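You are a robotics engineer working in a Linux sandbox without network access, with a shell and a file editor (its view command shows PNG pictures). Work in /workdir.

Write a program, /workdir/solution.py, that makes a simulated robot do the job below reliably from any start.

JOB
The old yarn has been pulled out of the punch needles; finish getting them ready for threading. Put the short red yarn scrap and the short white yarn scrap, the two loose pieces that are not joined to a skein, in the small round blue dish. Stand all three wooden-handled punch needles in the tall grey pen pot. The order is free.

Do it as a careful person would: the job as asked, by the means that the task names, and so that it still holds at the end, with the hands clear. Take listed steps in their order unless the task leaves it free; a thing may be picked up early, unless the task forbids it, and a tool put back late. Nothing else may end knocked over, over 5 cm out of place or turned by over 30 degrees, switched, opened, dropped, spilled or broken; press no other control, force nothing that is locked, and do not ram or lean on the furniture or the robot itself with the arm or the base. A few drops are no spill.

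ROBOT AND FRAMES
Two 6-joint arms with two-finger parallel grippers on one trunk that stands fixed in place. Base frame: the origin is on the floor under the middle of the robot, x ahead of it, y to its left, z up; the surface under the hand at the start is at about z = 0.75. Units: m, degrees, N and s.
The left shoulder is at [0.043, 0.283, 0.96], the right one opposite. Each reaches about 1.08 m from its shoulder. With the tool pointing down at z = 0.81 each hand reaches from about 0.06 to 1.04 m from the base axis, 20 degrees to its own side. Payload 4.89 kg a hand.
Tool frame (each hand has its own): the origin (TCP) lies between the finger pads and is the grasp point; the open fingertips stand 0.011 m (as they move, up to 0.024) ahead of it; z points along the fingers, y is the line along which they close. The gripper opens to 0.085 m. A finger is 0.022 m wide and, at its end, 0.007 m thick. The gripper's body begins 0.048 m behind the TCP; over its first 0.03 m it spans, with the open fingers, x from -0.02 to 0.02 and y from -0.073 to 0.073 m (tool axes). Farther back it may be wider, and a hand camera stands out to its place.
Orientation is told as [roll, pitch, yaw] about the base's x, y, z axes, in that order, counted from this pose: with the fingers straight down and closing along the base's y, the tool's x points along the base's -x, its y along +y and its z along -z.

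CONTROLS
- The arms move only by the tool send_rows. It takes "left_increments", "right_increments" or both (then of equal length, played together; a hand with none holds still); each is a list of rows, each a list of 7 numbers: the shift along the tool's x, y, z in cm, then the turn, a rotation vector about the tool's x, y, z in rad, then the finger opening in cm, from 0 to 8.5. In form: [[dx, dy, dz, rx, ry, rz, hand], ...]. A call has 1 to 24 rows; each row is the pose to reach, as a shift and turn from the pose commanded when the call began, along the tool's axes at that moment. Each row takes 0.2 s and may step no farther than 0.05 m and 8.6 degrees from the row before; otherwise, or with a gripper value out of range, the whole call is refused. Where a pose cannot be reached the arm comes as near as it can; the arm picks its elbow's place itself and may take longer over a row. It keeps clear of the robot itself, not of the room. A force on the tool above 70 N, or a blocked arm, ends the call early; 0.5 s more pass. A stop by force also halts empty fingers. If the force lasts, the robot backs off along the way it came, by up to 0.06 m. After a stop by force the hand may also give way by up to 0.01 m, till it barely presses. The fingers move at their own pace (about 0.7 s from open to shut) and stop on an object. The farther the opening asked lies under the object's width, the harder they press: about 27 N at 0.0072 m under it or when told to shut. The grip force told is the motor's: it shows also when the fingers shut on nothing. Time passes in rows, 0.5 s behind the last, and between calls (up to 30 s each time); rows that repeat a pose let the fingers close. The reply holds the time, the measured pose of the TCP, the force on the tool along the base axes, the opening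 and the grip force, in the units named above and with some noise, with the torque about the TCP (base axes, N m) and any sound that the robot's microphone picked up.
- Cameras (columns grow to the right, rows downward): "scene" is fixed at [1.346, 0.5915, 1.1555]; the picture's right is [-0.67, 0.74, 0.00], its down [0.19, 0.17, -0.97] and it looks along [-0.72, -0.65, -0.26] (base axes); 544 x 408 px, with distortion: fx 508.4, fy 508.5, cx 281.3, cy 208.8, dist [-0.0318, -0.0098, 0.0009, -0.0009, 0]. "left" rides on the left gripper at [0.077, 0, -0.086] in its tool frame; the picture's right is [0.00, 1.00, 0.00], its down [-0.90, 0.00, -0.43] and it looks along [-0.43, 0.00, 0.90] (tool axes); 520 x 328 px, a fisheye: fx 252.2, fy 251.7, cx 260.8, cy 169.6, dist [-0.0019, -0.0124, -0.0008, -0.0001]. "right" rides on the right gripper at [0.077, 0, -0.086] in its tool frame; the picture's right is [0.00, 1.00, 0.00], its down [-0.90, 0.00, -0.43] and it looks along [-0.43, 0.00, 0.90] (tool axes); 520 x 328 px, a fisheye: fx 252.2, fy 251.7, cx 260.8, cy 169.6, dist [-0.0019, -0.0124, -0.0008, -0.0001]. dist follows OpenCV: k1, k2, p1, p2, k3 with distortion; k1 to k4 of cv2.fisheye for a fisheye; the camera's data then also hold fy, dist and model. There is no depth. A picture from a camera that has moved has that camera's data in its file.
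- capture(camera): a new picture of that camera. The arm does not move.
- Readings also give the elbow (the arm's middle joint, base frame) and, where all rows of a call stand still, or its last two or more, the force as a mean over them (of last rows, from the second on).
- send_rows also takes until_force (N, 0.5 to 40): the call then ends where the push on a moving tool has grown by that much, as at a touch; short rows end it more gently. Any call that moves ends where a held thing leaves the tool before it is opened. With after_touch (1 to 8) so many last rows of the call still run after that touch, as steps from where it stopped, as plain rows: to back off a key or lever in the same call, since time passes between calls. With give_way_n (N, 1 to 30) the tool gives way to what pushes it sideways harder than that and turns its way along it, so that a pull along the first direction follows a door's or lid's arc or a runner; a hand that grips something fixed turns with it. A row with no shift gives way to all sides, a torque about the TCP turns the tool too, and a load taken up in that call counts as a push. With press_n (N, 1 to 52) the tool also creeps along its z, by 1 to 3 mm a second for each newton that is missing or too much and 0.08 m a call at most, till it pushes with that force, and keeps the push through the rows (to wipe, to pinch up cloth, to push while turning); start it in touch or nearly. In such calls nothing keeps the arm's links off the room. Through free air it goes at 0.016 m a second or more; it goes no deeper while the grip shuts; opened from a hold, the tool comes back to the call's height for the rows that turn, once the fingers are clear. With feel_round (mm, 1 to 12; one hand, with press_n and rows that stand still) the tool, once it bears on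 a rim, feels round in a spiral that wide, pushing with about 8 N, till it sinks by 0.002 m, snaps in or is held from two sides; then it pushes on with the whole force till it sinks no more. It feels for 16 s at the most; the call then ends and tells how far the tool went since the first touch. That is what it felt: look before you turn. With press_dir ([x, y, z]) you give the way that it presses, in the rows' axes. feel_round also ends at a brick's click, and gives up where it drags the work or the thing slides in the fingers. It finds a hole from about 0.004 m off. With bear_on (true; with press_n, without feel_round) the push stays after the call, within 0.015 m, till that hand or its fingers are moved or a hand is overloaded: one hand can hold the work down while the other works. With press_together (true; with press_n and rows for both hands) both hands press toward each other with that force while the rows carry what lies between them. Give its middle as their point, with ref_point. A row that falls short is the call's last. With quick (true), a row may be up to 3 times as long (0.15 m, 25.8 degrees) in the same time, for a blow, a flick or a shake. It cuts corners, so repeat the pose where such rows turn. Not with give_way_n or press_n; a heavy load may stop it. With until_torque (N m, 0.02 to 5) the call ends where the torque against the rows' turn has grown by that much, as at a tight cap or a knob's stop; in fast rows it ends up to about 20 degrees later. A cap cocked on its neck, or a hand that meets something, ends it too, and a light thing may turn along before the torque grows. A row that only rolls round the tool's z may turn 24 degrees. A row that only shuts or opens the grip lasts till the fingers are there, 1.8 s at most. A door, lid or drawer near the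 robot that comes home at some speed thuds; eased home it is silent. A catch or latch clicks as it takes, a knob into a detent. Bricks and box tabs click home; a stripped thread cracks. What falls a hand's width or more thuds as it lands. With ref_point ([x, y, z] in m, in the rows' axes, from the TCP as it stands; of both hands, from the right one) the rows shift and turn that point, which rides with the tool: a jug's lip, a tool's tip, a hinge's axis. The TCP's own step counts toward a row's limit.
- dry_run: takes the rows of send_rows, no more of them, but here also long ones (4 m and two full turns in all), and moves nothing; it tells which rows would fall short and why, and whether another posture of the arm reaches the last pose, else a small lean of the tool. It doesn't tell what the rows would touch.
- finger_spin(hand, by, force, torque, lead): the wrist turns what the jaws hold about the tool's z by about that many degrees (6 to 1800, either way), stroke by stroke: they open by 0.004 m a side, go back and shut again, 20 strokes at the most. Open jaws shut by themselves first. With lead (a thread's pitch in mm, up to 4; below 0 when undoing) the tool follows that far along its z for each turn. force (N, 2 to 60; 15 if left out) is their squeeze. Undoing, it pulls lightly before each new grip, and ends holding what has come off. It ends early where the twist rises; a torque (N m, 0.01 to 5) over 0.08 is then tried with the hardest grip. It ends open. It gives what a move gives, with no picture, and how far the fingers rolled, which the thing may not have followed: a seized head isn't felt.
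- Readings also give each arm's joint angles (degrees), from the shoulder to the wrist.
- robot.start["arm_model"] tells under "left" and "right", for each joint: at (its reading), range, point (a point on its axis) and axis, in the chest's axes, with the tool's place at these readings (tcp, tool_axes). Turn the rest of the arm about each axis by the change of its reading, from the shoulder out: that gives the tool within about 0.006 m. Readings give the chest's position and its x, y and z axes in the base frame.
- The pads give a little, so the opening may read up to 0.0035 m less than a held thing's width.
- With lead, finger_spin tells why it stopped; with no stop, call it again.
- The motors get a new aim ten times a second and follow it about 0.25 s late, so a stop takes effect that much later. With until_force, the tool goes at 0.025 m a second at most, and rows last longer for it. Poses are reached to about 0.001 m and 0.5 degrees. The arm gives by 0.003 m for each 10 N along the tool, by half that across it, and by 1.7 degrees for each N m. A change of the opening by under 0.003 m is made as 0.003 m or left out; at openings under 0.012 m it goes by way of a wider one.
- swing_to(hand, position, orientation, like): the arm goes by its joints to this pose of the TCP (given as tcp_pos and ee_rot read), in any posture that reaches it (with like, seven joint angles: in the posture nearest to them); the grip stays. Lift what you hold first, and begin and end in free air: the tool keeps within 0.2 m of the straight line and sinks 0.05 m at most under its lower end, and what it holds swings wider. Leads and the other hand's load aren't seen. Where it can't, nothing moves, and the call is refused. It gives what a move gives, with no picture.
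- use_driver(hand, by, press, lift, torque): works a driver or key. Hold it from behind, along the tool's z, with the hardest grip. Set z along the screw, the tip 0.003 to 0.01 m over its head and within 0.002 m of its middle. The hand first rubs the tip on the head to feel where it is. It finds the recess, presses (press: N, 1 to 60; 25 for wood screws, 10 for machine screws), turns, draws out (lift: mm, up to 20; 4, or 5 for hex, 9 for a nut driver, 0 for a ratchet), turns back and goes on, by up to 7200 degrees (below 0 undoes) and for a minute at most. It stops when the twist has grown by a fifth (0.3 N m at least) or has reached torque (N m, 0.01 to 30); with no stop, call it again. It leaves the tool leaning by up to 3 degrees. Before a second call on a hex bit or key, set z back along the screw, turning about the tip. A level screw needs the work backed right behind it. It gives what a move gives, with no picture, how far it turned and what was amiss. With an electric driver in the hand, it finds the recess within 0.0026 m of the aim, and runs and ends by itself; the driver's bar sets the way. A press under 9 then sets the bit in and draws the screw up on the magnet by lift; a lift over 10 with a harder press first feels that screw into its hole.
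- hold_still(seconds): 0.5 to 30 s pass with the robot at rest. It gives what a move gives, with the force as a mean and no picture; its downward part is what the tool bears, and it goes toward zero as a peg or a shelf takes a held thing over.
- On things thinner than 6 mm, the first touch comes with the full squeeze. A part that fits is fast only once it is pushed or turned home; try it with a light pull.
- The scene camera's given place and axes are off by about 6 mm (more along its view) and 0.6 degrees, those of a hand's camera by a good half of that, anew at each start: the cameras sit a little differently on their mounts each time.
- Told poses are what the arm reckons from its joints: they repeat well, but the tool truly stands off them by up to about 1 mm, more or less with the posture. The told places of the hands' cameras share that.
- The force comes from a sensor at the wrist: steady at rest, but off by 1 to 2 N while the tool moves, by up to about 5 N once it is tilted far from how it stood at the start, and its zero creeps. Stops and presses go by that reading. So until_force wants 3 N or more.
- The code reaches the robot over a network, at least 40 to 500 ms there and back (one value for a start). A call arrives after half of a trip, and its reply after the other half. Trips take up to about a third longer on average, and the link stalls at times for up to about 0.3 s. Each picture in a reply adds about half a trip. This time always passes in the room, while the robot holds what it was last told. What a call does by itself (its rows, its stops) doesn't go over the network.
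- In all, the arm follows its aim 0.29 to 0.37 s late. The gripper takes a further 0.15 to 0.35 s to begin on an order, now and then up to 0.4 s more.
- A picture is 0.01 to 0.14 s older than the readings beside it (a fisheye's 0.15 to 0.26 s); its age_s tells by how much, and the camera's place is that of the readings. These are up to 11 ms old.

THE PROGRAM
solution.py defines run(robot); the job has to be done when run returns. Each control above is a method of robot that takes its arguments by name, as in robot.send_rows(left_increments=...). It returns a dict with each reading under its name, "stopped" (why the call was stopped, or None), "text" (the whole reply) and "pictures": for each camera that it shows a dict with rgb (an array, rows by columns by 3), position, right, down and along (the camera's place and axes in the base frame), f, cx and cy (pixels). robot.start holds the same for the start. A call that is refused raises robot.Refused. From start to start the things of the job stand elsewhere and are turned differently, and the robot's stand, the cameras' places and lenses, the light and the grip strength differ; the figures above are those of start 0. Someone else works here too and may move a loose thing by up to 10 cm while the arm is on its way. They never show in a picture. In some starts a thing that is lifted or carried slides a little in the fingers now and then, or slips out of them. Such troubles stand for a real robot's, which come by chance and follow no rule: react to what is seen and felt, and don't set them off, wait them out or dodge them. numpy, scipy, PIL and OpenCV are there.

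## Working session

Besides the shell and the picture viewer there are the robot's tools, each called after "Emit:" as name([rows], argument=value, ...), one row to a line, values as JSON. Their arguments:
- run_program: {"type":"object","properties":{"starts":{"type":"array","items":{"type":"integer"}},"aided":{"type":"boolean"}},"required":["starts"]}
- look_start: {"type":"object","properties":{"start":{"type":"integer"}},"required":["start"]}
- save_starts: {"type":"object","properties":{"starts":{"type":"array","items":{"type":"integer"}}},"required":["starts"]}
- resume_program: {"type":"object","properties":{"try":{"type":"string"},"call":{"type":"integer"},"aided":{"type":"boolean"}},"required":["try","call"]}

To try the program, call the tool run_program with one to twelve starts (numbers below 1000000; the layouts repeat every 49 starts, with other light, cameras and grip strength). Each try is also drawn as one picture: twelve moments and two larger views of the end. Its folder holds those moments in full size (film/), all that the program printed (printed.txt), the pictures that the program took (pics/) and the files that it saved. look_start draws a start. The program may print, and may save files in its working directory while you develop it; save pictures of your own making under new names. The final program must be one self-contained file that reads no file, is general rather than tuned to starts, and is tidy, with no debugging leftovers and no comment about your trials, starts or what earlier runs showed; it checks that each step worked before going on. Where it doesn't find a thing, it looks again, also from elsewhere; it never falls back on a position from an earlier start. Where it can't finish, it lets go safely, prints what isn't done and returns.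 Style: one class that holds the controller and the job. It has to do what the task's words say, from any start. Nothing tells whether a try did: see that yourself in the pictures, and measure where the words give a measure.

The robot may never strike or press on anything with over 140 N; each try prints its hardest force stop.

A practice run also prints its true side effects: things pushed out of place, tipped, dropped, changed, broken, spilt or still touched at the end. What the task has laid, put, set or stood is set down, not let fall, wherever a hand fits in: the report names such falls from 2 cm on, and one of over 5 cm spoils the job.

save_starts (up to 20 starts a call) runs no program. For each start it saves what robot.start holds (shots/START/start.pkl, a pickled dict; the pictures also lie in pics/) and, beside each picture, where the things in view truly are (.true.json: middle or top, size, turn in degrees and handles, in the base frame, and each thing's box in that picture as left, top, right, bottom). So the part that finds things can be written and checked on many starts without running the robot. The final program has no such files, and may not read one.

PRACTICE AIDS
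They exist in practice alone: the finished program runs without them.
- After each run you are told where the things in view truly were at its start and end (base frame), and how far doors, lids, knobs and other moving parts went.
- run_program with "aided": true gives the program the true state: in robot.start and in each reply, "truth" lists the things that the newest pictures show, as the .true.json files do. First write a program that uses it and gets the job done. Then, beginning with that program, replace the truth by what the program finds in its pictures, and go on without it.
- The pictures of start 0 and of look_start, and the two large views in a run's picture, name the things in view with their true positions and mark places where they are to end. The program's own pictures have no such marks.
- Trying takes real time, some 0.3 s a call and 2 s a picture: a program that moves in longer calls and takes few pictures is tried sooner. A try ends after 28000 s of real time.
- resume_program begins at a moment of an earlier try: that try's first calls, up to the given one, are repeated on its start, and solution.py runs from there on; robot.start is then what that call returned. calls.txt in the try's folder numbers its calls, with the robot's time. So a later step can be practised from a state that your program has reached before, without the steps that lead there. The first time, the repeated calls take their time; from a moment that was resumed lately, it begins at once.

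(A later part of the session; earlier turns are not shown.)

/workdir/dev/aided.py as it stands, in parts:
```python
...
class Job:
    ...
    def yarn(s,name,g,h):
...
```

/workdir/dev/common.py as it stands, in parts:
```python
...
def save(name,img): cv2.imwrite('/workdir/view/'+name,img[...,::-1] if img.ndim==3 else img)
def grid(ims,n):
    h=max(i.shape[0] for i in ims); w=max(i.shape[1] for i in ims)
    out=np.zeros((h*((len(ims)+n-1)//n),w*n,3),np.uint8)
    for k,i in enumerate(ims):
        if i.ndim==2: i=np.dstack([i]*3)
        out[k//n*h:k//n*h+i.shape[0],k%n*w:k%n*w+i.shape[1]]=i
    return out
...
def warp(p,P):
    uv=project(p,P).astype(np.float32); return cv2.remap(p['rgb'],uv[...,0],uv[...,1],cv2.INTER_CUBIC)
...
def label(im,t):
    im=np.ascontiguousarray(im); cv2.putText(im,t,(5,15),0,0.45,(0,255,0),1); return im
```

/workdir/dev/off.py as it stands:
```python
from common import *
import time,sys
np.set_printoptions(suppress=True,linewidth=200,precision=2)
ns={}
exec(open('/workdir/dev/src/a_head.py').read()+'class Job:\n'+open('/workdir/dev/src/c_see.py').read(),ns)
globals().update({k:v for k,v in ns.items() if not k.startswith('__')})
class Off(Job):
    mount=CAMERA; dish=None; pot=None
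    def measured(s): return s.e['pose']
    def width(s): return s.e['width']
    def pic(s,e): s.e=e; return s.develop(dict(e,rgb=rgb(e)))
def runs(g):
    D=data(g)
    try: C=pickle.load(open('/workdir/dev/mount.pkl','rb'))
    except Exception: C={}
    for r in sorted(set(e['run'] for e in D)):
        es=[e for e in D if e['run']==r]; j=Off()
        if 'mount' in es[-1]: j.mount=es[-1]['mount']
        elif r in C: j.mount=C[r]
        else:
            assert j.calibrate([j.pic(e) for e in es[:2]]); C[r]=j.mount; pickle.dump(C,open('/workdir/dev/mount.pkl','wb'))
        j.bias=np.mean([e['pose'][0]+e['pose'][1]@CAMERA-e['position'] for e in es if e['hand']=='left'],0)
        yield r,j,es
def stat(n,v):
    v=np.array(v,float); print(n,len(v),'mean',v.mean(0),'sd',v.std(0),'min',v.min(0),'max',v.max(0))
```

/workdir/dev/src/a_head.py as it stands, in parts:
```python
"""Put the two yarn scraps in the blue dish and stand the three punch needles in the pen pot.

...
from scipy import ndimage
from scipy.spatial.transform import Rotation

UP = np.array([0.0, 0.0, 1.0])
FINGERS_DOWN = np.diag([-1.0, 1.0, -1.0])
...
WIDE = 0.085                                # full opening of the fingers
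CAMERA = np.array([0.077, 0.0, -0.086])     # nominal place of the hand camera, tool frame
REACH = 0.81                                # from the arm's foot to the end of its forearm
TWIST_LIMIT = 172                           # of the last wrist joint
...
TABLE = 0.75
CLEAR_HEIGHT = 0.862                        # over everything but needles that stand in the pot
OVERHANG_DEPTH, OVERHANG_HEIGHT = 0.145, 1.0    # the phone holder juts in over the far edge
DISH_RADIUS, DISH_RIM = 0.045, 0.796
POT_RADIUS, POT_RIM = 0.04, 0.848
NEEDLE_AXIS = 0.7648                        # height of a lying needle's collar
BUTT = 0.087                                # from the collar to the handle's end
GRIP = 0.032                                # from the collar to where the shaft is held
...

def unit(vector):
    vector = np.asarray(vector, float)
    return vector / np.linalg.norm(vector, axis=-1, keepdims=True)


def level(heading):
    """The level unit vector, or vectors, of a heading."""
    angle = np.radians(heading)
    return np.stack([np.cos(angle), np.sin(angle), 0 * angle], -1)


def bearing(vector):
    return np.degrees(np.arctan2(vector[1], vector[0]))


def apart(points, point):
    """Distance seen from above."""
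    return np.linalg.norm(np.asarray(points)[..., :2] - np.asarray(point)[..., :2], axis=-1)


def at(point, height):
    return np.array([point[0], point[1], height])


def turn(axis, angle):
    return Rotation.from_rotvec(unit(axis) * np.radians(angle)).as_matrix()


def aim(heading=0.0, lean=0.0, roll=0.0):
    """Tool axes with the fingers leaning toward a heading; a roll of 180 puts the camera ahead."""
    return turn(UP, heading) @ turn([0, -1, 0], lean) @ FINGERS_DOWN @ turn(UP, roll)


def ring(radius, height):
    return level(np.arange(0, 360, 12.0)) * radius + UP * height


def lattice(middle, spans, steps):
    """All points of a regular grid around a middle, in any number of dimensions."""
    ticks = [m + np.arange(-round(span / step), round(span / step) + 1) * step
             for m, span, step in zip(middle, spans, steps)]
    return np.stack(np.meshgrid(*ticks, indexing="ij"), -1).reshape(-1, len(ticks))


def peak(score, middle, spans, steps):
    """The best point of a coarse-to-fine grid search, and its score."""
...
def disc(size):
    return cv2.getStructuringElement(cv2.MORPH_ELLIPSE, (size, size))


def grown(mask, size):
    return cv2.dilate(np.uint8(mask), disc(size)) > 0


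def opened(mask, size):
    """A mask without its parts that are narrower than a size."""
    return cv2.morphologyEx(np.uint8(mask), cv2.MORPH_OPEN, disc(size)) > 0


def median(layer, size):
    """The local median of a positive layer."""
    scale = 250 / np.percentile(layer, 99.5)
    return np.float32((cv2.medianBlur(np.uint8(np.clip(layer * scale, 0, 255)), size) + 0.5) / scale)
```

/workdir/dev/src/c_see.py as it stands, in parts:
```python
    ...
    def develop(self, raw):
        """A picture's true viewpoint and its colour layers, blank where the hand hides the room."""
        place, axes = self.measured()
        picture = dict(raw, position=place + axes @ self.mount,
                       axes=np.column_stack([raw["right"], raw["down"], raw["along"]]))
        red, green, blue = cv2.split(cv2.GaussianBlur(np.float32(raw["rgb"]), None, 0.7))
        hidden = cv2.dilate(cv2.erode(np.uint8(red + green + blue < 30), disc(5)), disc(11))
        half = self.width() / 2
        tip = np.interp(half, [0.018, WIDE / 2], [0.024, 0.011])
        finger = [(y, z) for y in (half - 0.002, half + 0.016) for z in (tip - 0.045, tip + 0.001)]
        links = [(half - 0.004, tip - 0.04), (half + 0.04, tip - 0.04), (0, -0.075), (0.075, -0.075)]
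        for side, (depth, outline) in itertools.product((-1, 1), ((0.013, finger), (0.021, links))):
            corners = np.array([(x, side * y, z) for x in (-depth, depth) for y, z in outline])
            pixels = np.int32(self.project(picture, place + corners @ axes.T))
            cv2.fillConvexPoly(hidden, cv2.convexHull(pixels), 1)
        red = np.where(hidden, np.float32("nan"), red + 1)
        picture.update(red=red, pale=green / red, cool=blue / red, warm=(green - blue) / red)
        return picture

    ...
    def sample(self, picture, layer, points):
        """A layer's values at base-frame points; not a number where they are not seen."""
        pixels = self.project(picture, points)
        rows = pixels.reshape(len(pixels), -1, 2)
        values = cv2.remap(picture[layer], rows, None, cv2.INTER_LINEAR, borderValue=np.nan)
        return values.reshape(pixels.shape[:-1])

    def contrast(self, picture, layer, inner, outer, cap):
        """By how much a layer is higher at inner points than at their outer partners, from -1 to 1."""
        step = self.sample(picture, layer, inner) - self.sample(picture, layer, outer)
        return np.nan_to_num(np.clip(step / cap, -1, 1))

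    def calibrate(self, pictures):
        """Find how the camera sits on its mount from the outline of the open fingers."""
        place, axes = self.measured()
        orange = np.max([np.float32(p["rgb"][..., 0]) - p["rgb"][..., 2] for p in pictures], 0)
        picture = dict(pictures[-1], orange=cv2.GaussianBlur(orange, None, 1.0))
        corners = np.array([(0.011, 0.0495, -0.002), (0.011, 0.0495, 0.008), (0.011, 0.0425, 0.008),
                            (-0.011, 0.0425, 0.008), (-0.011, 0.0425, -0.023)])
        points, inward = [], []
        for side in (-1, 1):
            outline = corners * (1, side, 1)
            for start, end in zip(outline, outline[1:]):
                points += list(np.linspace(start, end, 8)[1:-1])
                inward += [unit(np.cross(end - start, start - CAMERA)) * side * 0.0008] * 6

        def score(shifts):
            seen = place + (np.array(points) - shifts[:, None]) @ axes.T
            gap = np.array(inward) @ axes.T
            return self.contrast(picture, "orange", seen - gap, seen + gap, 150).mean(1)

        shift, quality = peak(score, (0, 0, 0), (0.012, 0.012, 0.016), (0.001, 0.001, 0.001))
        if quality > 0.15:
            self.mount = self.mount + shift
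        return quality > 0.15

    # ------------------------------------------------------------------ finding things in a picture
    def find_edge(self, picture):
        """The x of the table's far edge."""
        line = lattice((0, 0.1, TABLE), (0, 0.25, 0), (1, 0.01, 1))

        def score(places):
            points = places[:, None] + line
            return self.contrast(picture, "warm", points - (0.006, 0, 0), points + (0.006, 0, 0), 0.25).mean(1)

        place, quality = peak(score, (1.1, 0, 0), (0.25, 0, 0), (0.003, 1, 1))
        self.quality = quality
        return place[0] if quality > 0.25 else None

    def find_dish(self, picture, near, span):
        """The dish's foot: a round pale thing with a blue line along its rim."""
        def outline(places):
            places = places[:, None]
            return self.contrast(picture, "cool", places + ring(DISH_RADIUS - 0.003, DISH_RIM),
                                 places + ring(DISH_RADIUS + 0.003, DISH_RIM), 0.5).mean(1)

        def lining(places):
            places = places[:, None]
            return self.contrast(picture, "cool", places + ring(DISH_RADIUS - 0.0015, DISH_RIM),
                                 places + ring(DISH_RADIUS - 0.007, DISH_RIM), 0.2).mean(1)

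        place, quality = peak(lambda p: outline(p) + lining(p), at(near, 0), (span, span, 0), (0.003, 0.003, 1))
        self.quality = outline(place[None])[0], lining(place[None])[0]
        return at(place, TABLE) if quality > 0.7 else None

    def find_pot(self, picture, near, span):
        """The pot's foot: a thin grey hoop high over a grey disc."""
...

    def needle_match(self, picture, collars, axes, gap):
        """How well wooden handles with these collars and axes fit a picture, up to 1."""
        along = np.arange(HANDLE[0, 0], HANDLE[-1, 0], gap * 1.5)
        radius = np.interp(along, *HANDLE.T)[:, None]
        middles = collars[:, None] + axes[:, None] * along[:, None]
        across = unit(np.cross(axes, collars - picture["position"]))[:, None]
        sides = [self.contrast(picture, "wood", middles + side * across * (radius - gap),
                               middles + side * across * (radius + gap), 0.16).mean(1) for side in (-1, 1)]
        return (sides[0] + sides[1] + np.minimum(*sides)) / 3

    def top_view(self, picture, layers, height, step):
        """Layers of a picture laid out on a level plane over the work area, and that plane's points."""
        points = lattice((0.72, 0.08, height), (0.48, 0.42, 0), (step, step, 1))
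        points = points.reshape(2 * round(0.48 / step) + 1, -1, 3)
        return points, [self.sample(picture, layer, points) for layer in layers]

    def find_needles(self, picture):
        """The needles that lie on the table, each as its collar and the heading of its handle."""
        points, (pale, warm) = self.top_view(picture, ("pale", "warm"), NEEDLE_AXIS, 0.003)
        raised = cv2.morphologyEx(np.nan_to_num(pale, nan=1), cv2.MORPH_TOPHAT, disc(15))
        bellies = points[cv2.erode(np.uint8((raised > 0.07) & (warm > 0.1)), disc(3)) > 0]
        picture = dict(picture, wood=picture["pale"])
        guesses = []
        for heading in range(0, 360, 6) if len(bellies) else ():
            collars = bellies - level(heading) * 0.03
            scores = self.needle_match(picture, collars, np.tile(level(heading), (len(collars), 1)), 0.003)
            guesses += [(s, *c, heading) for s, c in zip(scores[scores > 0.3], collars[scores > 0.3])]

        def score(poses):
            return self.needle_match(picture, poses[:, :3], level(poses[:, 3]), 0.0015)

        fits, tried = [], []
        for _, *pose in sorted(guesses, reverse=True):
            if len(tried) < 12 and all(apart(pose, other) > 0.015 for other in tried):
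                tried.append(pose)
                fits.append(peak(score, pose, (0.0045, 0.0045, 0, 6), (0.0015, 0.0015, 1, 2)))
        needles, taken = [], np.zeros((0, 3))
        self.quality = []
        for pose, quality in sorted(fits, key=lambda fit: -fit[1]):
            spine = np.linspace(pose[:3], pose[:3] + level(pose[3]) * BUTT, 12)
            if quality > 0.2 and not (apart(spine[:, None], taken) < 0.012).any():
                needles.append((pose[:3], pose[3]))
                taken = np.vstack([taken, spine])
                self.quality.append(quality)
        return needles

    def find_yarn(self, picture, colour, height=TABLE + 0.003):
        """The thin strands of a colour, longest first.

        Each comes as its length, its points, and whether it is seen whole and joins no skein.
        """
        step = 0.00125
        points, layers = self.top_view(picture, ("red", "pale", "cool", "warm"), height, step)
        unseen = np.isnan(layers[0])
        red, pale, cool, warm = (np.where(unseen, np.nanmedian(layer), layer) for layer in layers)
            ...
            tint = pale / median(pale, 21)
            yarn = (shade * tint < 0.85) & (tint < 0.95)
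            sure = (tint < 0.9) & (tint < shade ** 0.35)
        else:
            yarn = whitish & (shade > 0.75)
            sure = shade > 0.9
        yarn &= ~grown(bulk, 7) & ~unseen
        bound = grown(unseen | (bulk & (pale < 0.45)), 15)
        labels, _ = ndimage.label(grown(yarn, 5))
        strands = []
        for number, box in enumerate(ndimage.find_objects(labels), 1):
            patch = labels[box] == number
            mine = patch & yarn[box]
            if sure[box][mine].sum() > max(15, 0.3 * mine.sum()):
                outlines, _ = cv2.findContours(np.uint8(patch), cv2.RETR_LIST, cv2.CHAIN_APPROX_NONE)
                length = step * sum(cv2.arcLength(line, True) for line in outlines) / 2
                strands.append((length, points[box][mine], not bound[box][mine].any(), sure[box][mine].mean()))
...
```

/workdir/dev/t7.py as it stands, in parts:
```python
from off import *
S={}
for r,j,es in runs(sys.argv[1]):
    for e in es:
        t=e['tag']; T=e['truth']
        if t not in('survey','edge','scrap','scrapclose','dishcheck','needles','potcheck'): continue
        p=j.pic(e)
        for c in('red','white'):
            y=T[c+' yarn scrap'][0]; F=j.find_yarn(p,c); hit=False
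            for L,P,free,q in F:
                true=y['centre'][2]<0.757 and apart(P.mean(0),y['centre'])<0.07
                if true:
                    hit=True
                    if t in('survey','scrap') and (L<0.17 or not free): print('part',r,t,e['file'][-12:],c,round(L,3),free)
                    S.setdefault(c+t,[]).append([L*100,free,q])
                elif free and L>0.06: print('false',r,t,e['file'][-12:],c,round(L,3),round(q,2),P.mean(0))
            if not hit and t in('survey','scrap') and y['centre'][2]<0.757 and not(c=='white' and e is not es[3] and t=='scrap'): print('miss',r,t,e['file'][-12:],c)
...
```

```bash
cd /workdir/dev && python3 - <<'E'
s=open('src/c_see.py').read()
a=s.index("        labels, _ = ndimage.label(grown(yarn, 5))")
s=s[:a]+'''        bare = cv2.blur(np.float32(~whitish & (warm > 0.22) & ~yarn), (21, 21))
        bare /= cv2.blur(np.float32(~yarn), (21, 21)) + 1e-3
        labels, _ = ndimage.label(grown(yarn, 5))
        strands = []
        for number, box in enumerate(ndimage.find_objects(labels), 1):
            patch = labels[box] == number
            mine = patch & yarn[box]
            if sure[box][mine].sum() > max(15, 0.4 * mine.sum()):
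                outlines, _ = cv2.findContours(np.uint8(patch), cv2.RETR_LIST, cv2.CHAIN_APPROX_NONE)
                length = step * sum(cv2.arcLength(line, True) for line in outlines) / 2
                strands.append((length, points[box][mine], not bound[box][mine].any(), np.array([sure[box][mine].mean(),(bare[box][mine]>0.9).mean()])))
        self.debug = yarn, bulk
        return sorted(strands, key=lambda strand: -strand[0])

'''
open('src/c_see.py','w').write(s)
t=open('t7.py').read()
t=t.replace("[L*100,free,q]","[L*100,free,*q]").replace("elif free and L>0.06:","elif free and L>0.07 and q[1]>0.3:").replace("round(q,2)","q").replace("(L<0.17 or not free)","(L<0.17 and free)")
open('t7.py','w').write(t)
E
(OMP_NUM_THREADS=1 python3 t7.py '00[67]*' > o1.txt & OMP_NUM_THREADS=1 python3 t7.py '008*' > o2.txt; wait); grep -v potcheck o1.txt | tail -25; grep -v potcheck o2.txt | tail -25; grep -h potcheck o1.txt o2.txt | awk '!s[$2 $5]++' | head -20
```

```text
miss 006_start7 survey 006_left.png white
false 006_start7 survey 125_left.png white 0.092 [0.98 0.73] [0.82 0.5  0.75]
false 007_start19 survey 008_left.png white 0.076 [0.74 0.65] [ 0.85 -0.05  0.75]
false 007_start19 survey 008_left.png white 0.07 [0.61 0.39] [ 0.86 -0.09  0.75]
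false 007_start19 dishcheck 033_left.png white 0.174 [0.91 0.86] [ 0.91 -0.09  0.75]
false 007_start19 dishcheck 033_left.png white 0.109 [0.92 0.7 ] [ 0.87 -0.05  0.75]
false 007_start19 dishcheck 058_left.png white 0.112 [0.83 0.5 ] [ 0.88 -0.09  0.75]
false 007_start19 dishcheck 058_left.png white 0.107 [0.95 0.66] [ 0.87 -0.05  0.75]
false 007_start19 needles 065_left.png white 0.104 [0.99 0.7 ] [ 0.93 -0.09  0.75]
false 007_start19 needles 065_left.png white 0.101 [0.8  0.51] [ 0.86 -0.08  0.75]
false 007_start19 needles 065_left.png white 0.1 [0.98 0.74] [ 0.93 -0.06  0.75]
false 007_start19 needles 065_left.png white 0.089 [0.95 0.56] [ 0.85 -0.04  0.75]
false 007_start3 needles 065_left.png white 0.072 [0.94 0.63] [0.74 0.01 0.75]
false 007_start5 scrap 037_left.png white 0.272 [1.   0.96] [0.48 0.5  0.75]
false 007_start7 scrap 037_left.png white 0.108 [0.99 0.87] [0.39 0.5  0.75]
false 007_start7 needles 065_left.png white 0.09 [0.94 0.48] [0.8  0.01 0.75]
false 007_start8 survey 005_left.png red 0.151 [0.69 0.87] [0.63 0.16 0.75]
reddishcheck 8 mean [21.87  0.38  0.87  1.  ] sd [2.89 0.48 0.04 0.  ] min [16.34  0.    0.78  1.  ] max [25.02  1.    0.91  1.  ]
redscrap 22 mean [23.87  1.    0.91  0.94] sd [0.2  0.   0.03 0.11] min [23.46  1.    0.81  0.62] max [24.17  1.    0.96  1.  ]
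redscrapclose 22 mean [23.97  0.5   0.92  1.  ] sd [0.17 0.5  0.02 0.  ] min [23.67  0.    0.86  1.  ] max [24.32  1.    0.95  1.  ]
redsurvey 20 mean [23.01  0.95  0.79  0.98] sd [3.52 0.22 0.12 0.05] min [8.23 0.   0.49 0.85] max [24.38  1.    0.93  1.  ]
whitedishcheck 9 mean [20.86  0.33  0.9   0.87] sd [6.58 0.47 0.03 0.22] min [8.93 0.   0.84 0.31] max [27.23  1.    0.95  1.  ]
whitescrap 11 mean [25.91  1.    0.95  1.  ] sd [0.79 0.   0.02 0.  ] min [24.62  1.    0.92  1.  ] max [26.98  1.    0.99  1.  ]
whitescrapclose 11 mean [25.46  0.    0.86  1.  ] sd [0.32 0.   0.05 0.  ] min [24.86  0.    0.76  1.  ] max [25.96  0.    0.93  1.  ]
whitesurvey 20 mean [21.6   0.8   0.97  0.96] sd [5.17 0.4  0.03 0.07] min [9.7  0.   0.88 0.71] max [26.77  1.    1.    1.  ]
false 008_start53 edge 008_left.png white 0.107 [0.72 0.54] [0.81 0.   0.75]
false 008_start53 dishcheck 034_left.png white 0.091 [0.95 0.79] [ 0.86 -0.01  0.75]
false 008_start53 scrap 038_left.png white 0.11 [1.   0.86] [0.4  0.5  0.75]
false 008_start53 dishcheck 059_left.png white 0.102 [0.96 0.73] [ 0.86 -0.01  0.75]
false 008_start53 needles 065_left.png white 0.195 [0.94 1.  ] [ 0.85 -0.    0.75]
false 008_start62 needles 066_left.png white 0.092 [0.95 0.5 ] [ 0.8  -0.04  0.75]
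false 008_start63 scrap 038_left.png white 0.1 [1.   0.85] [0.45 0.5  0.75]
false 008_start63 needles 066_left.png white 0.074 [0.95 0.58] [0.84 0.01 0.75]
reddishcheck 12 mean [22.69  0.58  0.89  0.99] sd [2.76 0.49 0.03 0.02] min [14.21  0.    0.83  0.92] max [24.41  1.    0.94  1.  ]
rededge 3 mean [3.82 0.   0.76 1.  ] sd [1.09 0.   0.14 0.  ] min [2.3  0.   0.58 1.  ] max [4.78 0.   0.9  1.  ]
redscrap 24 mean [23.85  1.    0.92  0.91] sd [0.18 0.   0.02 0.17] min [23.44  1.    0.87  0.29] max [24.14  1.    0.96  1.  ]
redscrapclose 24 mean [23.99  0.38  0.91  1.  ] sd [0.27 0.48 0.02 0.01] min [23.46  0.    0.88  0.95] max [24.69  1.    0.95  1.  ]
redsurvey 12 mean [24.07  1.    0.84  0.99] sd [0.15 0.   0.06 0.02] min [23.77  1.    0.74  0.93] max [24.3   1.    0.92  1.  ]
whitedishcheck 13 mean [21.47  0.31  0.88  0.85] sd [7.07 0.46 0.06 0.16] min [8.86 0.   0.8  0.51] max [27.79  1.    0.97  1.  ]
whitescrap 12 mean [26.19  1.    0.93  1.  ] sd [0.87 0.   0.04 0.  ] min [24.42  1.    0.83  1.  ] max [27.4   1.    0.97  1.  ]
whitescrapclose 12 mean [25.62  0.    0.83  1.  ] sd [0.41 0.   0.05 0.01] min [24.84  0.    0.74  0.96] max [26.28  0.    0.9   1.  ]
whitesurvey 12 mean [23.96  0.67  0.95  0.95] sd [2.53 0.47 0.02 0.09] min [15.88  0.    0.9   0.71] max [25.96  1.    0.98  1.  ]
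false 006_start19 potcheck 130_left.png white 0.077 [0.77 0.33] [0.96 0.06 0.75]
false 008_start53 potcheck 063_left.png white 0.193 [0.98 0.88] [ 0.83 -0.    0.75]
false 008_start71 potcheck 127_left.png red 0.091 [0.88 0.85] [0.71 0.18 0.75]
```

```bash
cd /workdir/dev && cat > t8.py <<'E'
from off import *
ims=[]
for a in sys.argv[1:]:
    g,n,c,x,y=a.split(',')
    for r,j,es in runs(g):
        e=[e for e in es if f'/{n}_' in e['file']][0]; p=j.pic(e)
        P,_=j.top_view(p,(),0.753,.00125); im=warp(dict(e,rgb=p['rgb'],position=p['position']),P); F=j.find_yarn(p,c); y_,b=j.debug
        o=im//3; o[b]=(0,0,200); o[y_]=(255,255,0); i,k=np.unravel_index(apart(P,(float(x),float(y))).argmin(),P.shape[:2])
        f=lambda a:np.pad(a,((160,160),(160,160),(0,0)))[i:i+320,k:k+320][::-1,::-1]
        ims.append(np.vstack([f(im),f(o)]))
save('a.png',grid(ims,6))
E
python3 t8.py 007_start19,033,white,.88,-.05 008_start53,065,white,.85,0 007_start5,037,white,.48,.4 007_start8,005,red,.55,.2 006_start7,006,white,.5,0 008_start56,038,red,.45,.05
```

```text
Traceback (most recent call last):
  File "/workdir/dev/t8.py", line 6, in <module>
    e=[e for e in es if f'/{n}_' in e['file']][0]; p=j.pic(e)
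      ~~~~~~~~~~~~~~~~~~~~~~~~~~~~~~~~~~~~~~~~^^^
IndexError: list index out of range
```

View /workdir/view/a.png

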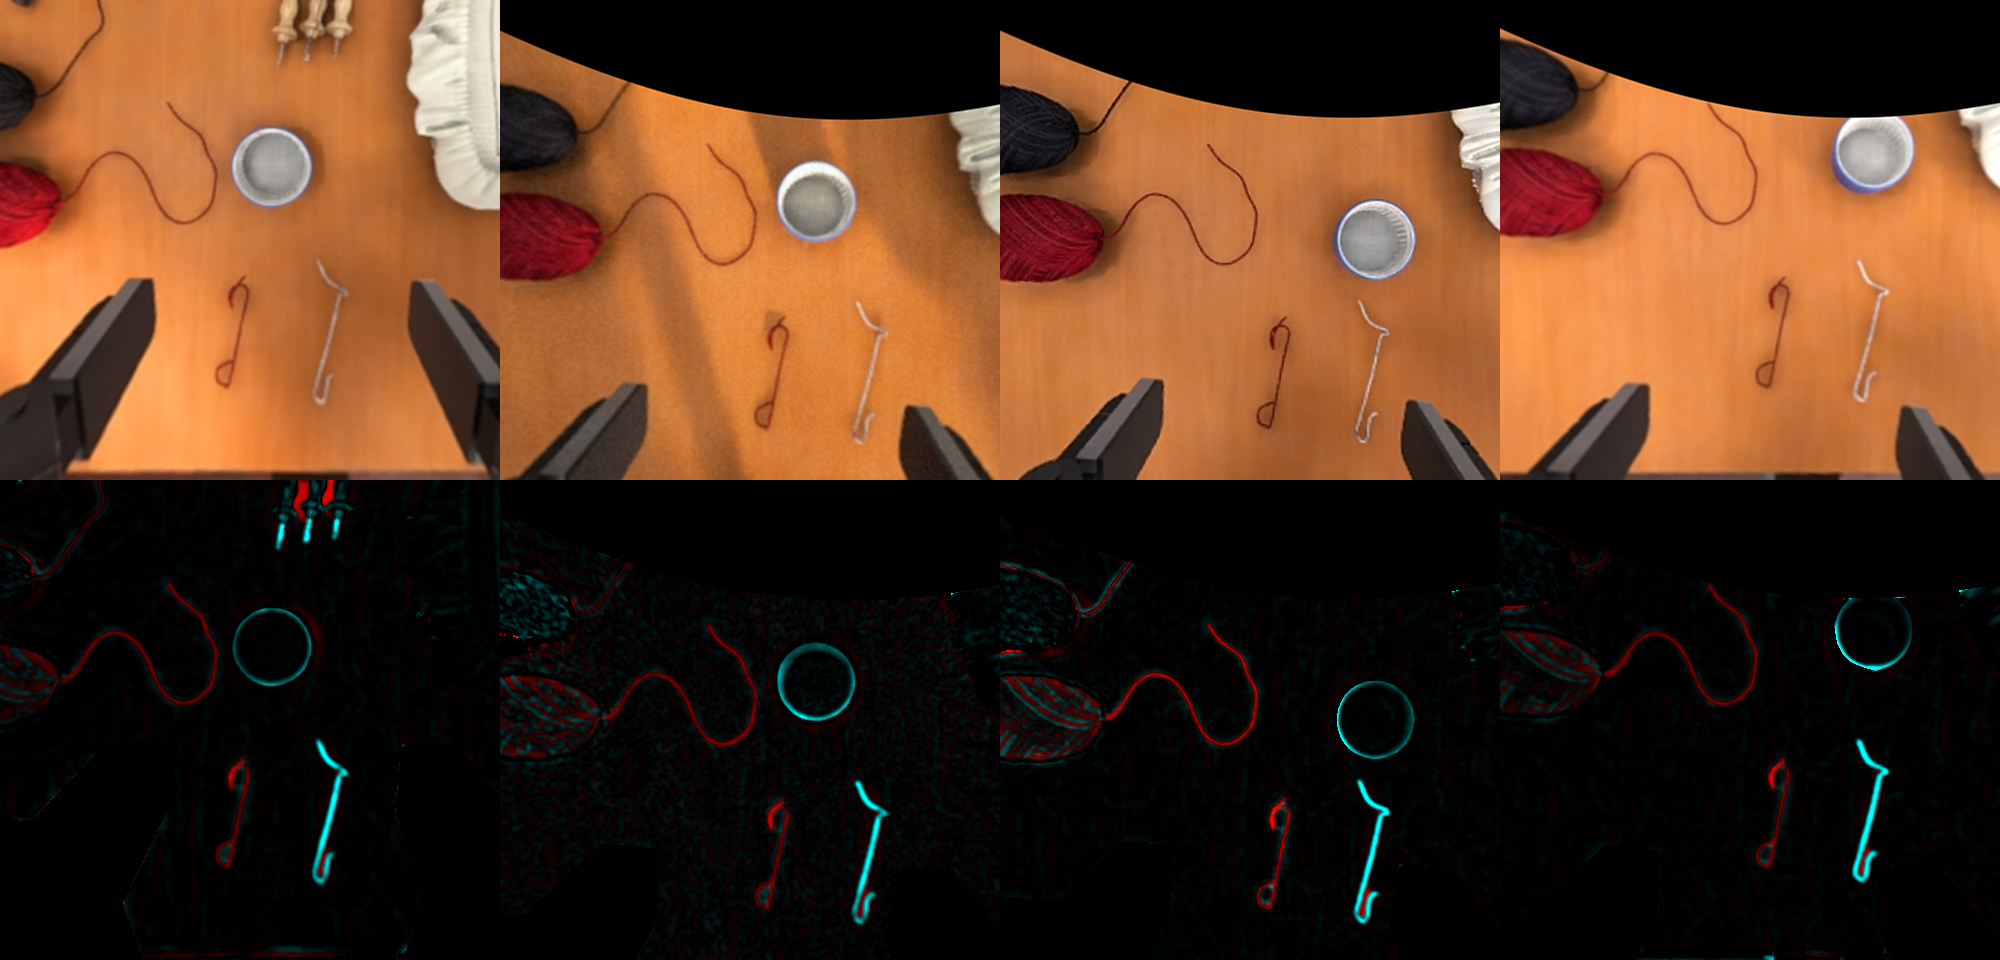

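```bash
cd /workdir/dev && python3 t8.py 007_start19,033,white,.88,-.05 008_start53,065,white,.85,0 007_start5,037,white,.48,.4 007_start8,005,red,.55,.2 006_start7,006,white,.5,0 && echo ok
```

```text
ok
```

View /workdir/view/a.png

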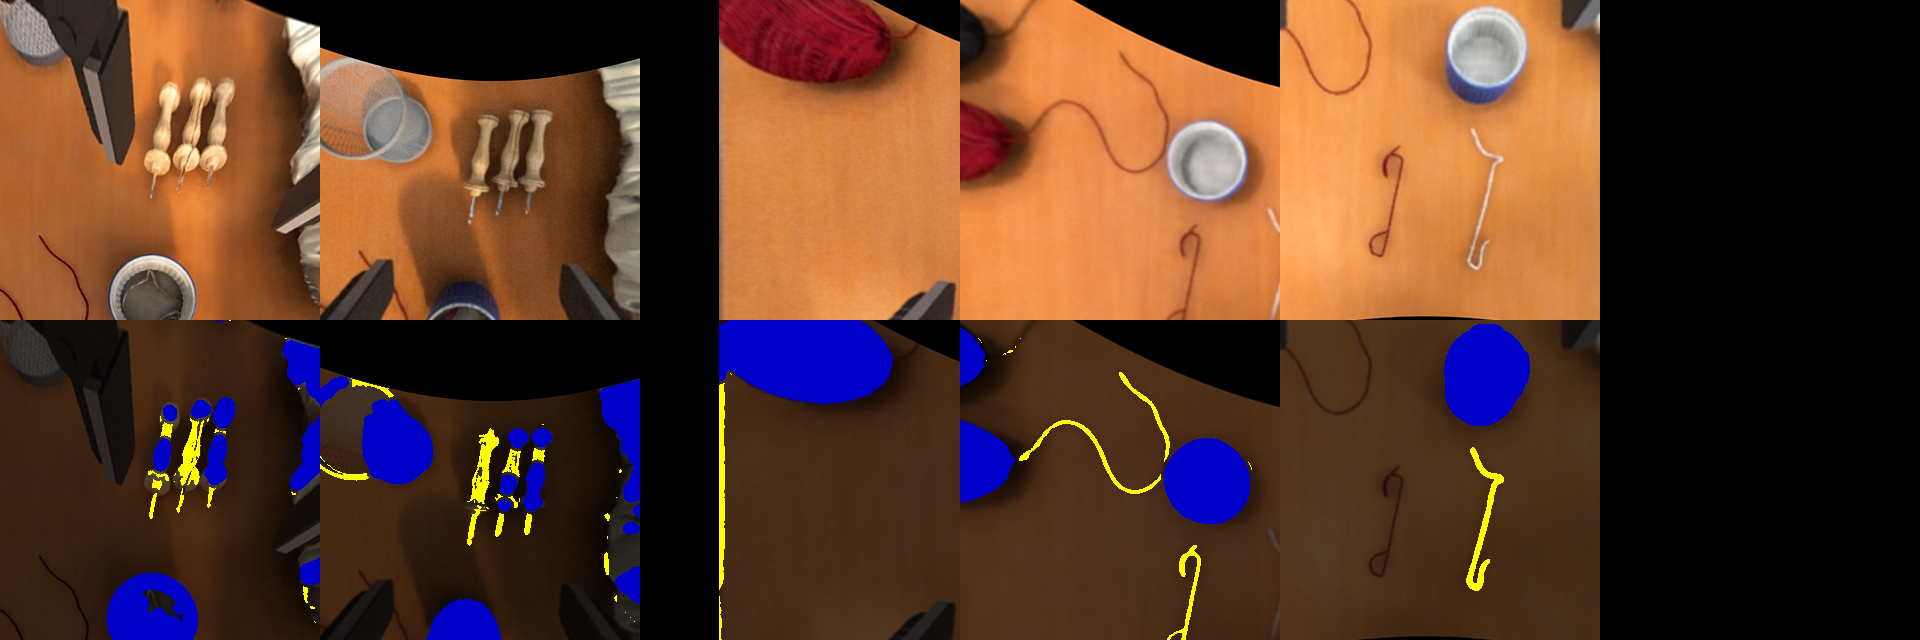

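```bash
cd /workdir/dev && cat > t9.py <<'E'
from off import *
A=[];B=[]
for r,j,es in runs('008*'):
    for tag,n,z,L in(('dishcheck','dish for yarn ends',0.78,A),('potcheck','pen pot',0.848,B)):
        col=[]
        for e in [e for e in es if e['tag']==tag][-3:]:
            p=j.pic(e); c=e['truth'][n][0]['centre']; g=np.linspace(.052,-.052,165); P=np.dstack([c[0]+g[:,None]+0*g,c[1]+g+0*g[:,None],np.full((165,165),z)])
            col.append(warp(dict(e,rgb=p['rgb'],position=p['position']),P))
        L.append(np.vstack(col))
save('a.png',np.vstack([np.hstack(A),np.hstack(B)]))
E
python3 t9.py
```

```text
(no output)
```

View /workdir/view/a.png

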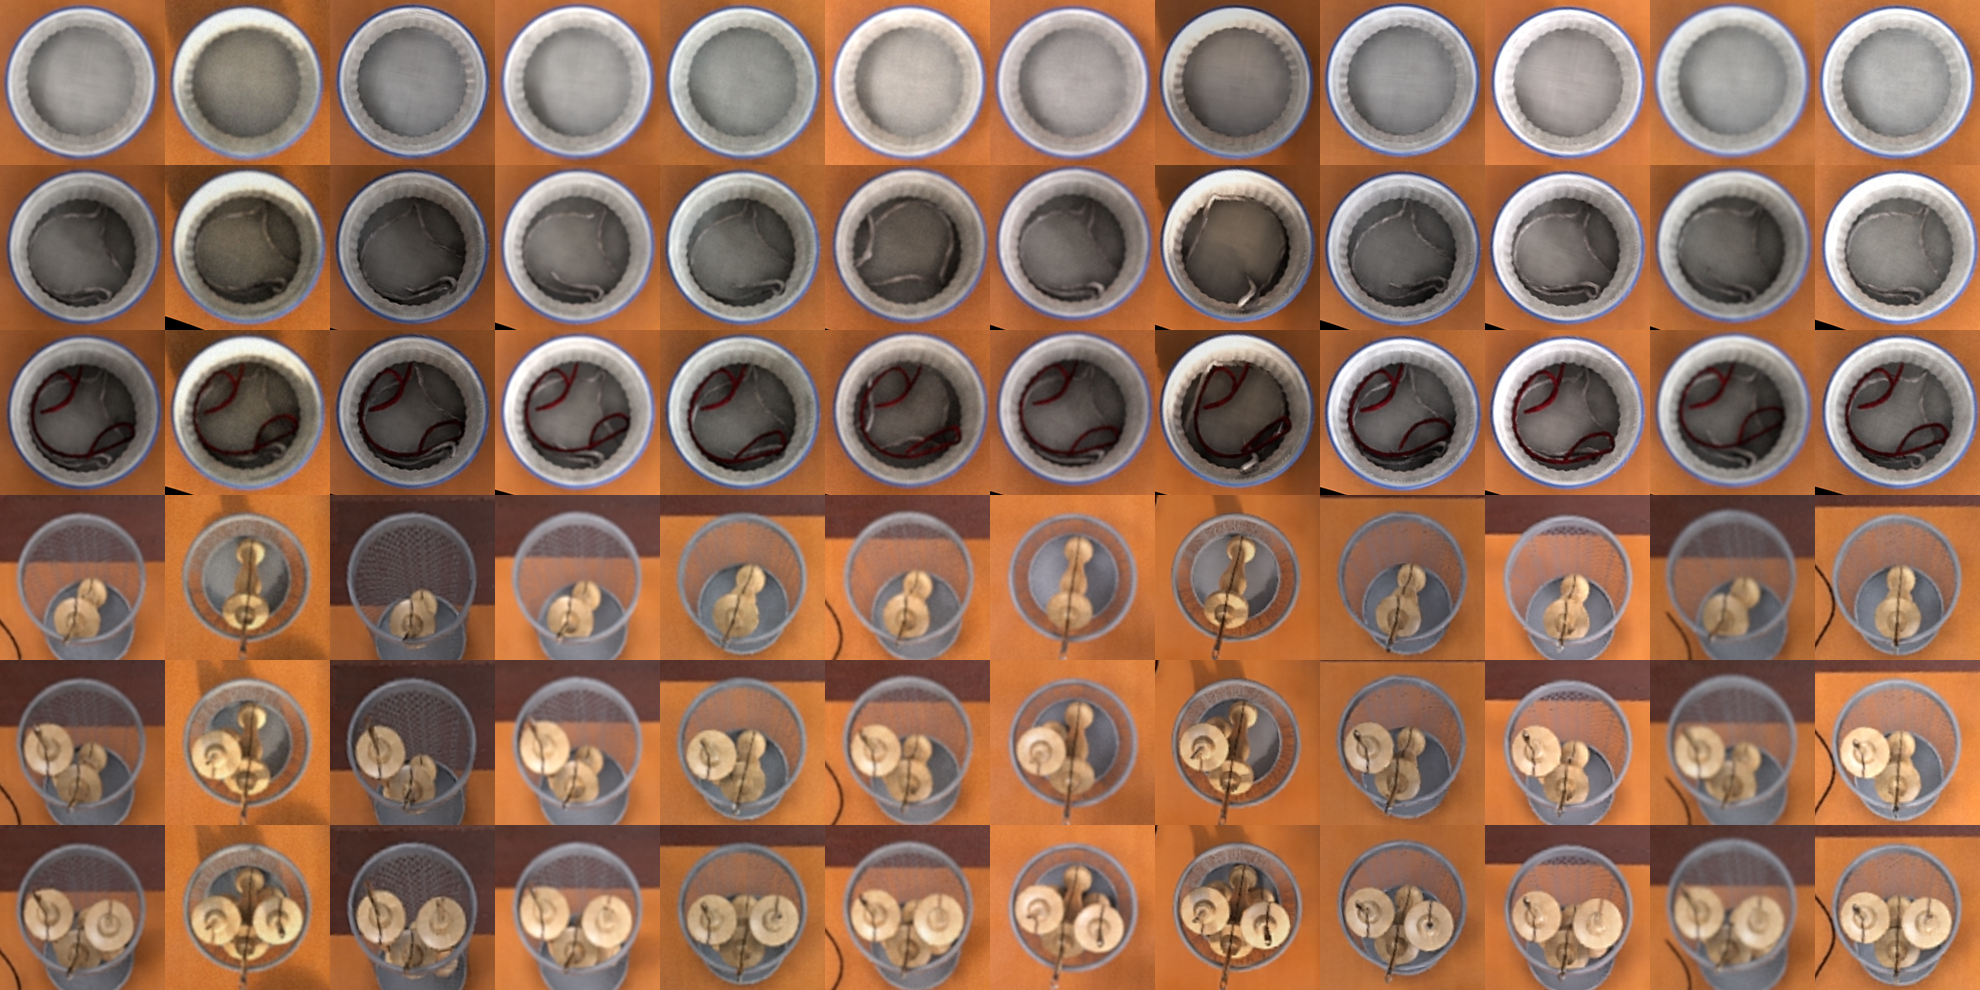

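```bash
cd /workdir/dev/src && python3 - <<'E'
h=open('a_head.py').read()
h=h.replace("OVERHANG_DEPTH, OVERHANG_HEIGHT = 0.145, 1.0    #","OVERHANG_DEPTH, OVERHANG_HEIGHT = 0.135, 1.005  #")
h=h.replace("from scipy.spatial.transform","from scipy.spatial import cKDTree\nfrom scipy.spatial.transform")
h=h.replace('''def at(point, height):''','''def gap_to(points, others):
    """Distance, seen from above, of each point from the nearest of some others."""
    return cKDTree(np.reshape(others, (-1, 3))[:, :2]).query(np.asarray(points)[..., :2])[0]


def at(point, height):''')
h=h.replace('''

def unit(''','''NEEDLES = 3
LOOKOUTS = [(x, y, TABLE) for x in (0.45, 0.68, 0.9) for y in (-0.15, 0.05, 0.25)]


def unit(''',1)
open('a_head.py','w').write(h)
s=open('c_see.py').read()
a=s.index("    def find_yarn(")
s=s[:a]+'''    def find_yarn(self, picture, colour):
        """The thin strands of a colour on the table, longest first.

        Each comes as its length, its points, and whether it is loose: seen whole, on bare table
        and away from any skein.
        """
        step = 0.00125
        points, layers = self.top_view(picture, ("red", "pale", "cool", "warm"), TABLE + 0.003, step)
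        unseen = np.pad(np.isnan(layers[0])[1:-1, 1:-1], 1, constant_values=True)
        red, pale, cool, warm = (np.where(unseen, np.nanmedian(layer), layer) for layer in layers)
        cooler = cool - cv2.morphologyEx(median(cool, 9), cv2.MORPH_OPEN, np.ones((41, 41)))
        whitish = (cooler > 0.12) & (warm < 0.26)
        bulk = opened((whitish | (warm < 0.15)) & ~unseen, 13)
        shade = red / median(red, 21)
        if colour == "red":
            tint = pale / median(pale, 21)
            yarn = (shade * tint < 0.85) & (tint < 0.95)
            sure = tint < np.minimum(0.92, shade ** 0.35)
        else:
            yarn = whitish & (shade > 0.75)
            sure = (shade > 0.88) & (median(warm, 21) - warm > 0.25 * cooler)
        yarn &= ~grown(bulk, 7) & ~unseen
        needles = [c + level(h) * d for c, h in self.find_needles(picture) for d in np.arange(-0.035, BUTT, 0.005)]
        yarn[yarn] = (gap_to(points[yarn], needles) > 0.017) & (gap_to(points[yarn], self.other_yarn[colour]) > 0.009)
        bound = grown(unseen | (bulk & (pale < 0.45)), 15)
        bare = cv2.blur(np.float32((whitish | (warm < 0.2)) & ~grown(yarn, 5)), (21, 21)) < 0.1
        labels, _ = ndimage.label(grown(yarn, 5))
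        strands = []
        for number, box in enumerate(ndimage.find_objects(labels), 1):
            patch = labels[box] == number
            mine = patch & yarn[box]
            if sure[box][mine].sum() > max(15, 0.4 * mine.sum()):
                outlines, _ = cv2.findContours(np.uint8(patch), cv2.RETR_LIST, cv2.CHAIN_APPROX_NONE)
                length = step * sum(cv2.arcLength(line, True) for line in outlines) / 2
                loose = bare[box][mine].mean() > 0.5 and not bound[box][mine].any()
                strands.append((length, points[box][mine], loose))
        self.debug = yarn, bulk
        return sorted(strands, key=lambda strand: -strand[0])

    def find_scrap(self, picture, colour):
        """The points of a short loose piece of yarn."""
        return next((points for length, points, loose in self.find_yarn(picture, colour)
                     if loose and 0.11 < length < 0.33), None)

    def find_overhang(self, picture, colour):
        """The points of yarn that hangs out of the dish, in a picture from above the dish."""
        camera = picture["position"]
        for length, points, _ in self.find_yarn(picture, colour):
            at_rim = camera + (points - camera) * (camera[2] - DISH_RIM) / (camera[2] - TABLE)
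            if length > 0.015 and apart(at_rim, self.dish).min() < DISH_RADIUS + 0.007:
                return points
        return None

    def dish_holds(self, picture, colour):
        """Whether yarn lies in the dish: red shows by its colour, white as lines on the smooth floor."""
        floor = lattice(at(self.dish, TABLE + 0.008), (0.04, 0.04, 0), (0.001, 0.001, 1)).reshape(81, 81, 3)
        if colour == "red":
            self.quality = (self.sample(picture, "pale", floor)[apart(floor, self.dish) < 0.04] < 0.6).mean()
            return self.quality > 0.03
        lines = cv2.morphologyEx(np.log(self.sample(picture, "red", floor)), cv2.MORPH_TOPHAT, disc(9))
        self.quality = np.percentile(lines[apart(floor, self.dish) < 0.03], 98)
        return self.quality > 0.06

    def yarn_hangs(self, picture, colour):
        """Whether yarn of a colour runs out from between the fingertips."""
        place, axes = self.measured()
        patch = place + lattice((0.023, 0, 0.028), (0.007, 0.02, 0), (0.001, 0.0005, 1)).reshape(15, -1, 3) @ axes.T
        if colour == "red":
            yarn = self.sample(picture, "pale", patch) < 0.42
        else:
            yarn = (self.sample(picture, "cool", patch) > 0.65) & (self.sample(picture, "pale", patch) > 0.78)
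        self.quality = yarn.any(1).mean()
        return self.quality > 0.5

    def find_held_needle(self, picture):
        """The collar and axis, in the tool frame, of the needle between the fingers."""
        place, axes = self.measured()
        collar, axis = self.needle
        picture = dict(picture, wood=picture["pale"])

        def slid(slides):
            angle = np.arctan2(axis[0], axis[2]) + np.radians(slides[:, 2])
            turned = np.stack([np.sin(angle), 0 * angle, np.cos(angle)], -1)
            pinch = collar - axis * GRIP + np.insert(slides[:, :2], 1, 0, axis=1)
            return pinch + turned * GRIP, turned

        def score(slides):
            collars, turned = slid(slides)
            match = self.needle_match(picture, place + collars @ axes.T, turned @ axes.T, 0.001, signed=False)
            return match - 0.008 * np.linalg.norm(slides * (1000, 1000, 0.3), axis=1)

        slide, quality = peak(score, (0, 0, -20), (0.012, 0.012, 36), (0.003, 0.003, 2))
        self.quality = np.r_[slide * (1000, 1000, 1), quality, score(np.zeros((1, 3)))]
        return tuple(part[0] for part in slid(slide[None])) if quality > 0.3 else None

    def read_pot(self, picture):
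        """How many needles stand in the pot, and the headings from its middle, the roomiest first."""
        wood = (picture["pale"] > 0.7) & (picture["warm"] > 0.14) & (picture["pale"] - 0.6 * picture["cool"] > 0.42)
        picture = dict(picture, wood=np.float32(wood))
        mouth = lattice((0, 0, 0), (0.04, 0.04, 0), (0.001, 0.001, 1))
        mouth = mouth[apart(mouth, UP) < POT_RADIUS - 0.003]
        filled = self.sample(picture, "wood", at(self.pot, POT_RIM) + mouth).mean()
        headings = np.arange(0, 360, 5)
        column = np.vstack([mouth[::7] / 2 + UP * height for height in (TABLE + 0.018, TABLE + 0.06, POT_RIM - 0.005)])
        crowding = self.sample(picture, "wood", at(self.pot, 0) + level(headings)[:, None] * 0.02 + column).mean(1)
        self.quality = filled
        return int(np.searchsorted([0.1, 0.32, 0.46], filled)), headings[np.argsort(crowding)]

    def find_room(self, picture):
        """The middle of the widest bare patch of table."""
        points, (warm, cool) = self.top_view(picture, ("warm", "cool"), TABLE, 0.003)
        bare = np.pad((warm > 0.2) & (cool < 0.55), 1)
        room = ndimage.distance_transform_edt(bare)[1:-1, 1:-1] * 0.003
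        room = np.minimum(room, gap_to(points, self.other_yarn["red"]))
        return points[np.unravel_index(room.argmax(), room.shape)]

'''
s=s.replace("def needle_match(self, picture, collars, axes, gap):","def needle_match(self, picture, collars, axes, gap, signed=True):")
s=s.replace('''        sides = [self.contrast(picture, "wood", middles + side * across * (radius - gap),
                               middles + side * across * (radius + gap), 0.16).mean(1) for side in (-1, 1)]
''','''        edges = [self.contrast(picture, "pale", middles + side * across * (radius - gap),
                               middles + side * across * (radius + gap), 0.16) for side in (-1, 1)]
        sides = np.mean(edges if signed else np.abs(edges), 2)
''')
s=s.replace('''        picture = dict(picture, wood=picture["pale"])
''','')
s=s.replace('''            places = places[:, None]
            return self.contrast(picture, "cool", places + ring(DISH_RADIUS - 0.003, DISH_RIM),
                                 places + ring(DISH_RADIUS + 0.003, DISH_RIM), 0.5).mean(1)
''','''            wall, rim, outside = (places[:, None] + ring(DISH_RADIUS + gap, DISH_RIM) for gap in (-0.01, -0.003, 0.003))
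            return np.minimum(self.contrast(picture, "cool", rim, outside, 0.5),
                              self.contrast(picture, "cool", wall, outside, 0.4)).mean(1)
''')
s=s.replace("lambda p: outline(p) + lining(p)","lambda p: outline(p) + lining(p) / 3")
s=s.replace("if quality > 0.2 and not","if quality > 0.45 and not")
open('c_see.py','w').write(s)
E
cat > b_move.py <<'E'
class Job:
    """The left arm's controller, its perception and the steps of the job."""

    def __init__(self, robot):
        self.robot = robot
        self.reading = robot.start
        self.foot = np.add(robot.start["arm_model"]["left"]["point"][0], robot.start["chest position"])
        self.pose = self.measured()         # last commanded place and axes of the tool
        self.opening = WIDE
        self.mount = CAMERA
        self.overhang = 0.8                 # raised, the hand stays short of this x; cautious until seen
        self.dish = self.pot = None
        self.seen_at = {}                   # where the scraps and needles were last seen
        self.other_yarn = {"red": [], "white": []}
        self.lifted = set()                 # colours of the scraps that were picked up
        self.needle = None                  # collar and axis of the held needle, tool frame
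        self.taken_from = None              # the tool's pose when it took that needle
        self.stood = 0
        self.gaps = []                      # headings from the pot's middle, the roomiest first
        self.blocked_gaps = []

    # ------------------------------------------------------------------ the arm

    def measured(self, hand="left"):
        axes = Rotation.from_euler("xyz", self.reading[hand + "_ee_rot"], degrees=True).as_matrix()
        return np.array(self.reading[hand + "_tcp_pos"], float), axes @ FINGERS_DOWN

    def width(self):
        return self.reading["left_gripper_width"]

    def arm_heading(self, point):
        """The heading of the arm's plane when its wrist is over a point."""
        return bearing(point - self.foot) + np.degrees(np.arcsin(min(1, 0.134 / apart(point, self.foot))))

    def wrist(self, place, pointing):
        """The forearm's end, the middle wrist joint and that joint's axis."""
        flange = place - 0.242 * pointing
        sideways = level(self.arm_heading(flange) + 90)
        axis = unit(np.cross(pointing, sideways))
        middle = flange - 0.1 * axis
        return middle + 0.134 * sideways, middle, axis

    def twist(self, place, axes):
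        axis = self.wrist(place, axes[:, 2])[2]
        return np.degrees(np.arctan2(axis @ axes[:, 1], -axis @ axes[:, 0]))

    def twisted(self, place, pointing, twist):
        """Tool axes from where the fingers point and the twist of the last joint."""
        x = -turn(pointing, twist) @ self.wrist(place, pointing)[2]
        return np.column_stack([x, np.cross(pointing, x), pointing])

    def balls(self, place, axes, opening):
        """Middles and radii of balls that cover the hand, the wrist and a held needle."""
        half = opening / 2
        finger = ((half + 0.004, 0.012, 0.012), (half + 0.01, -0.02, 0.015),
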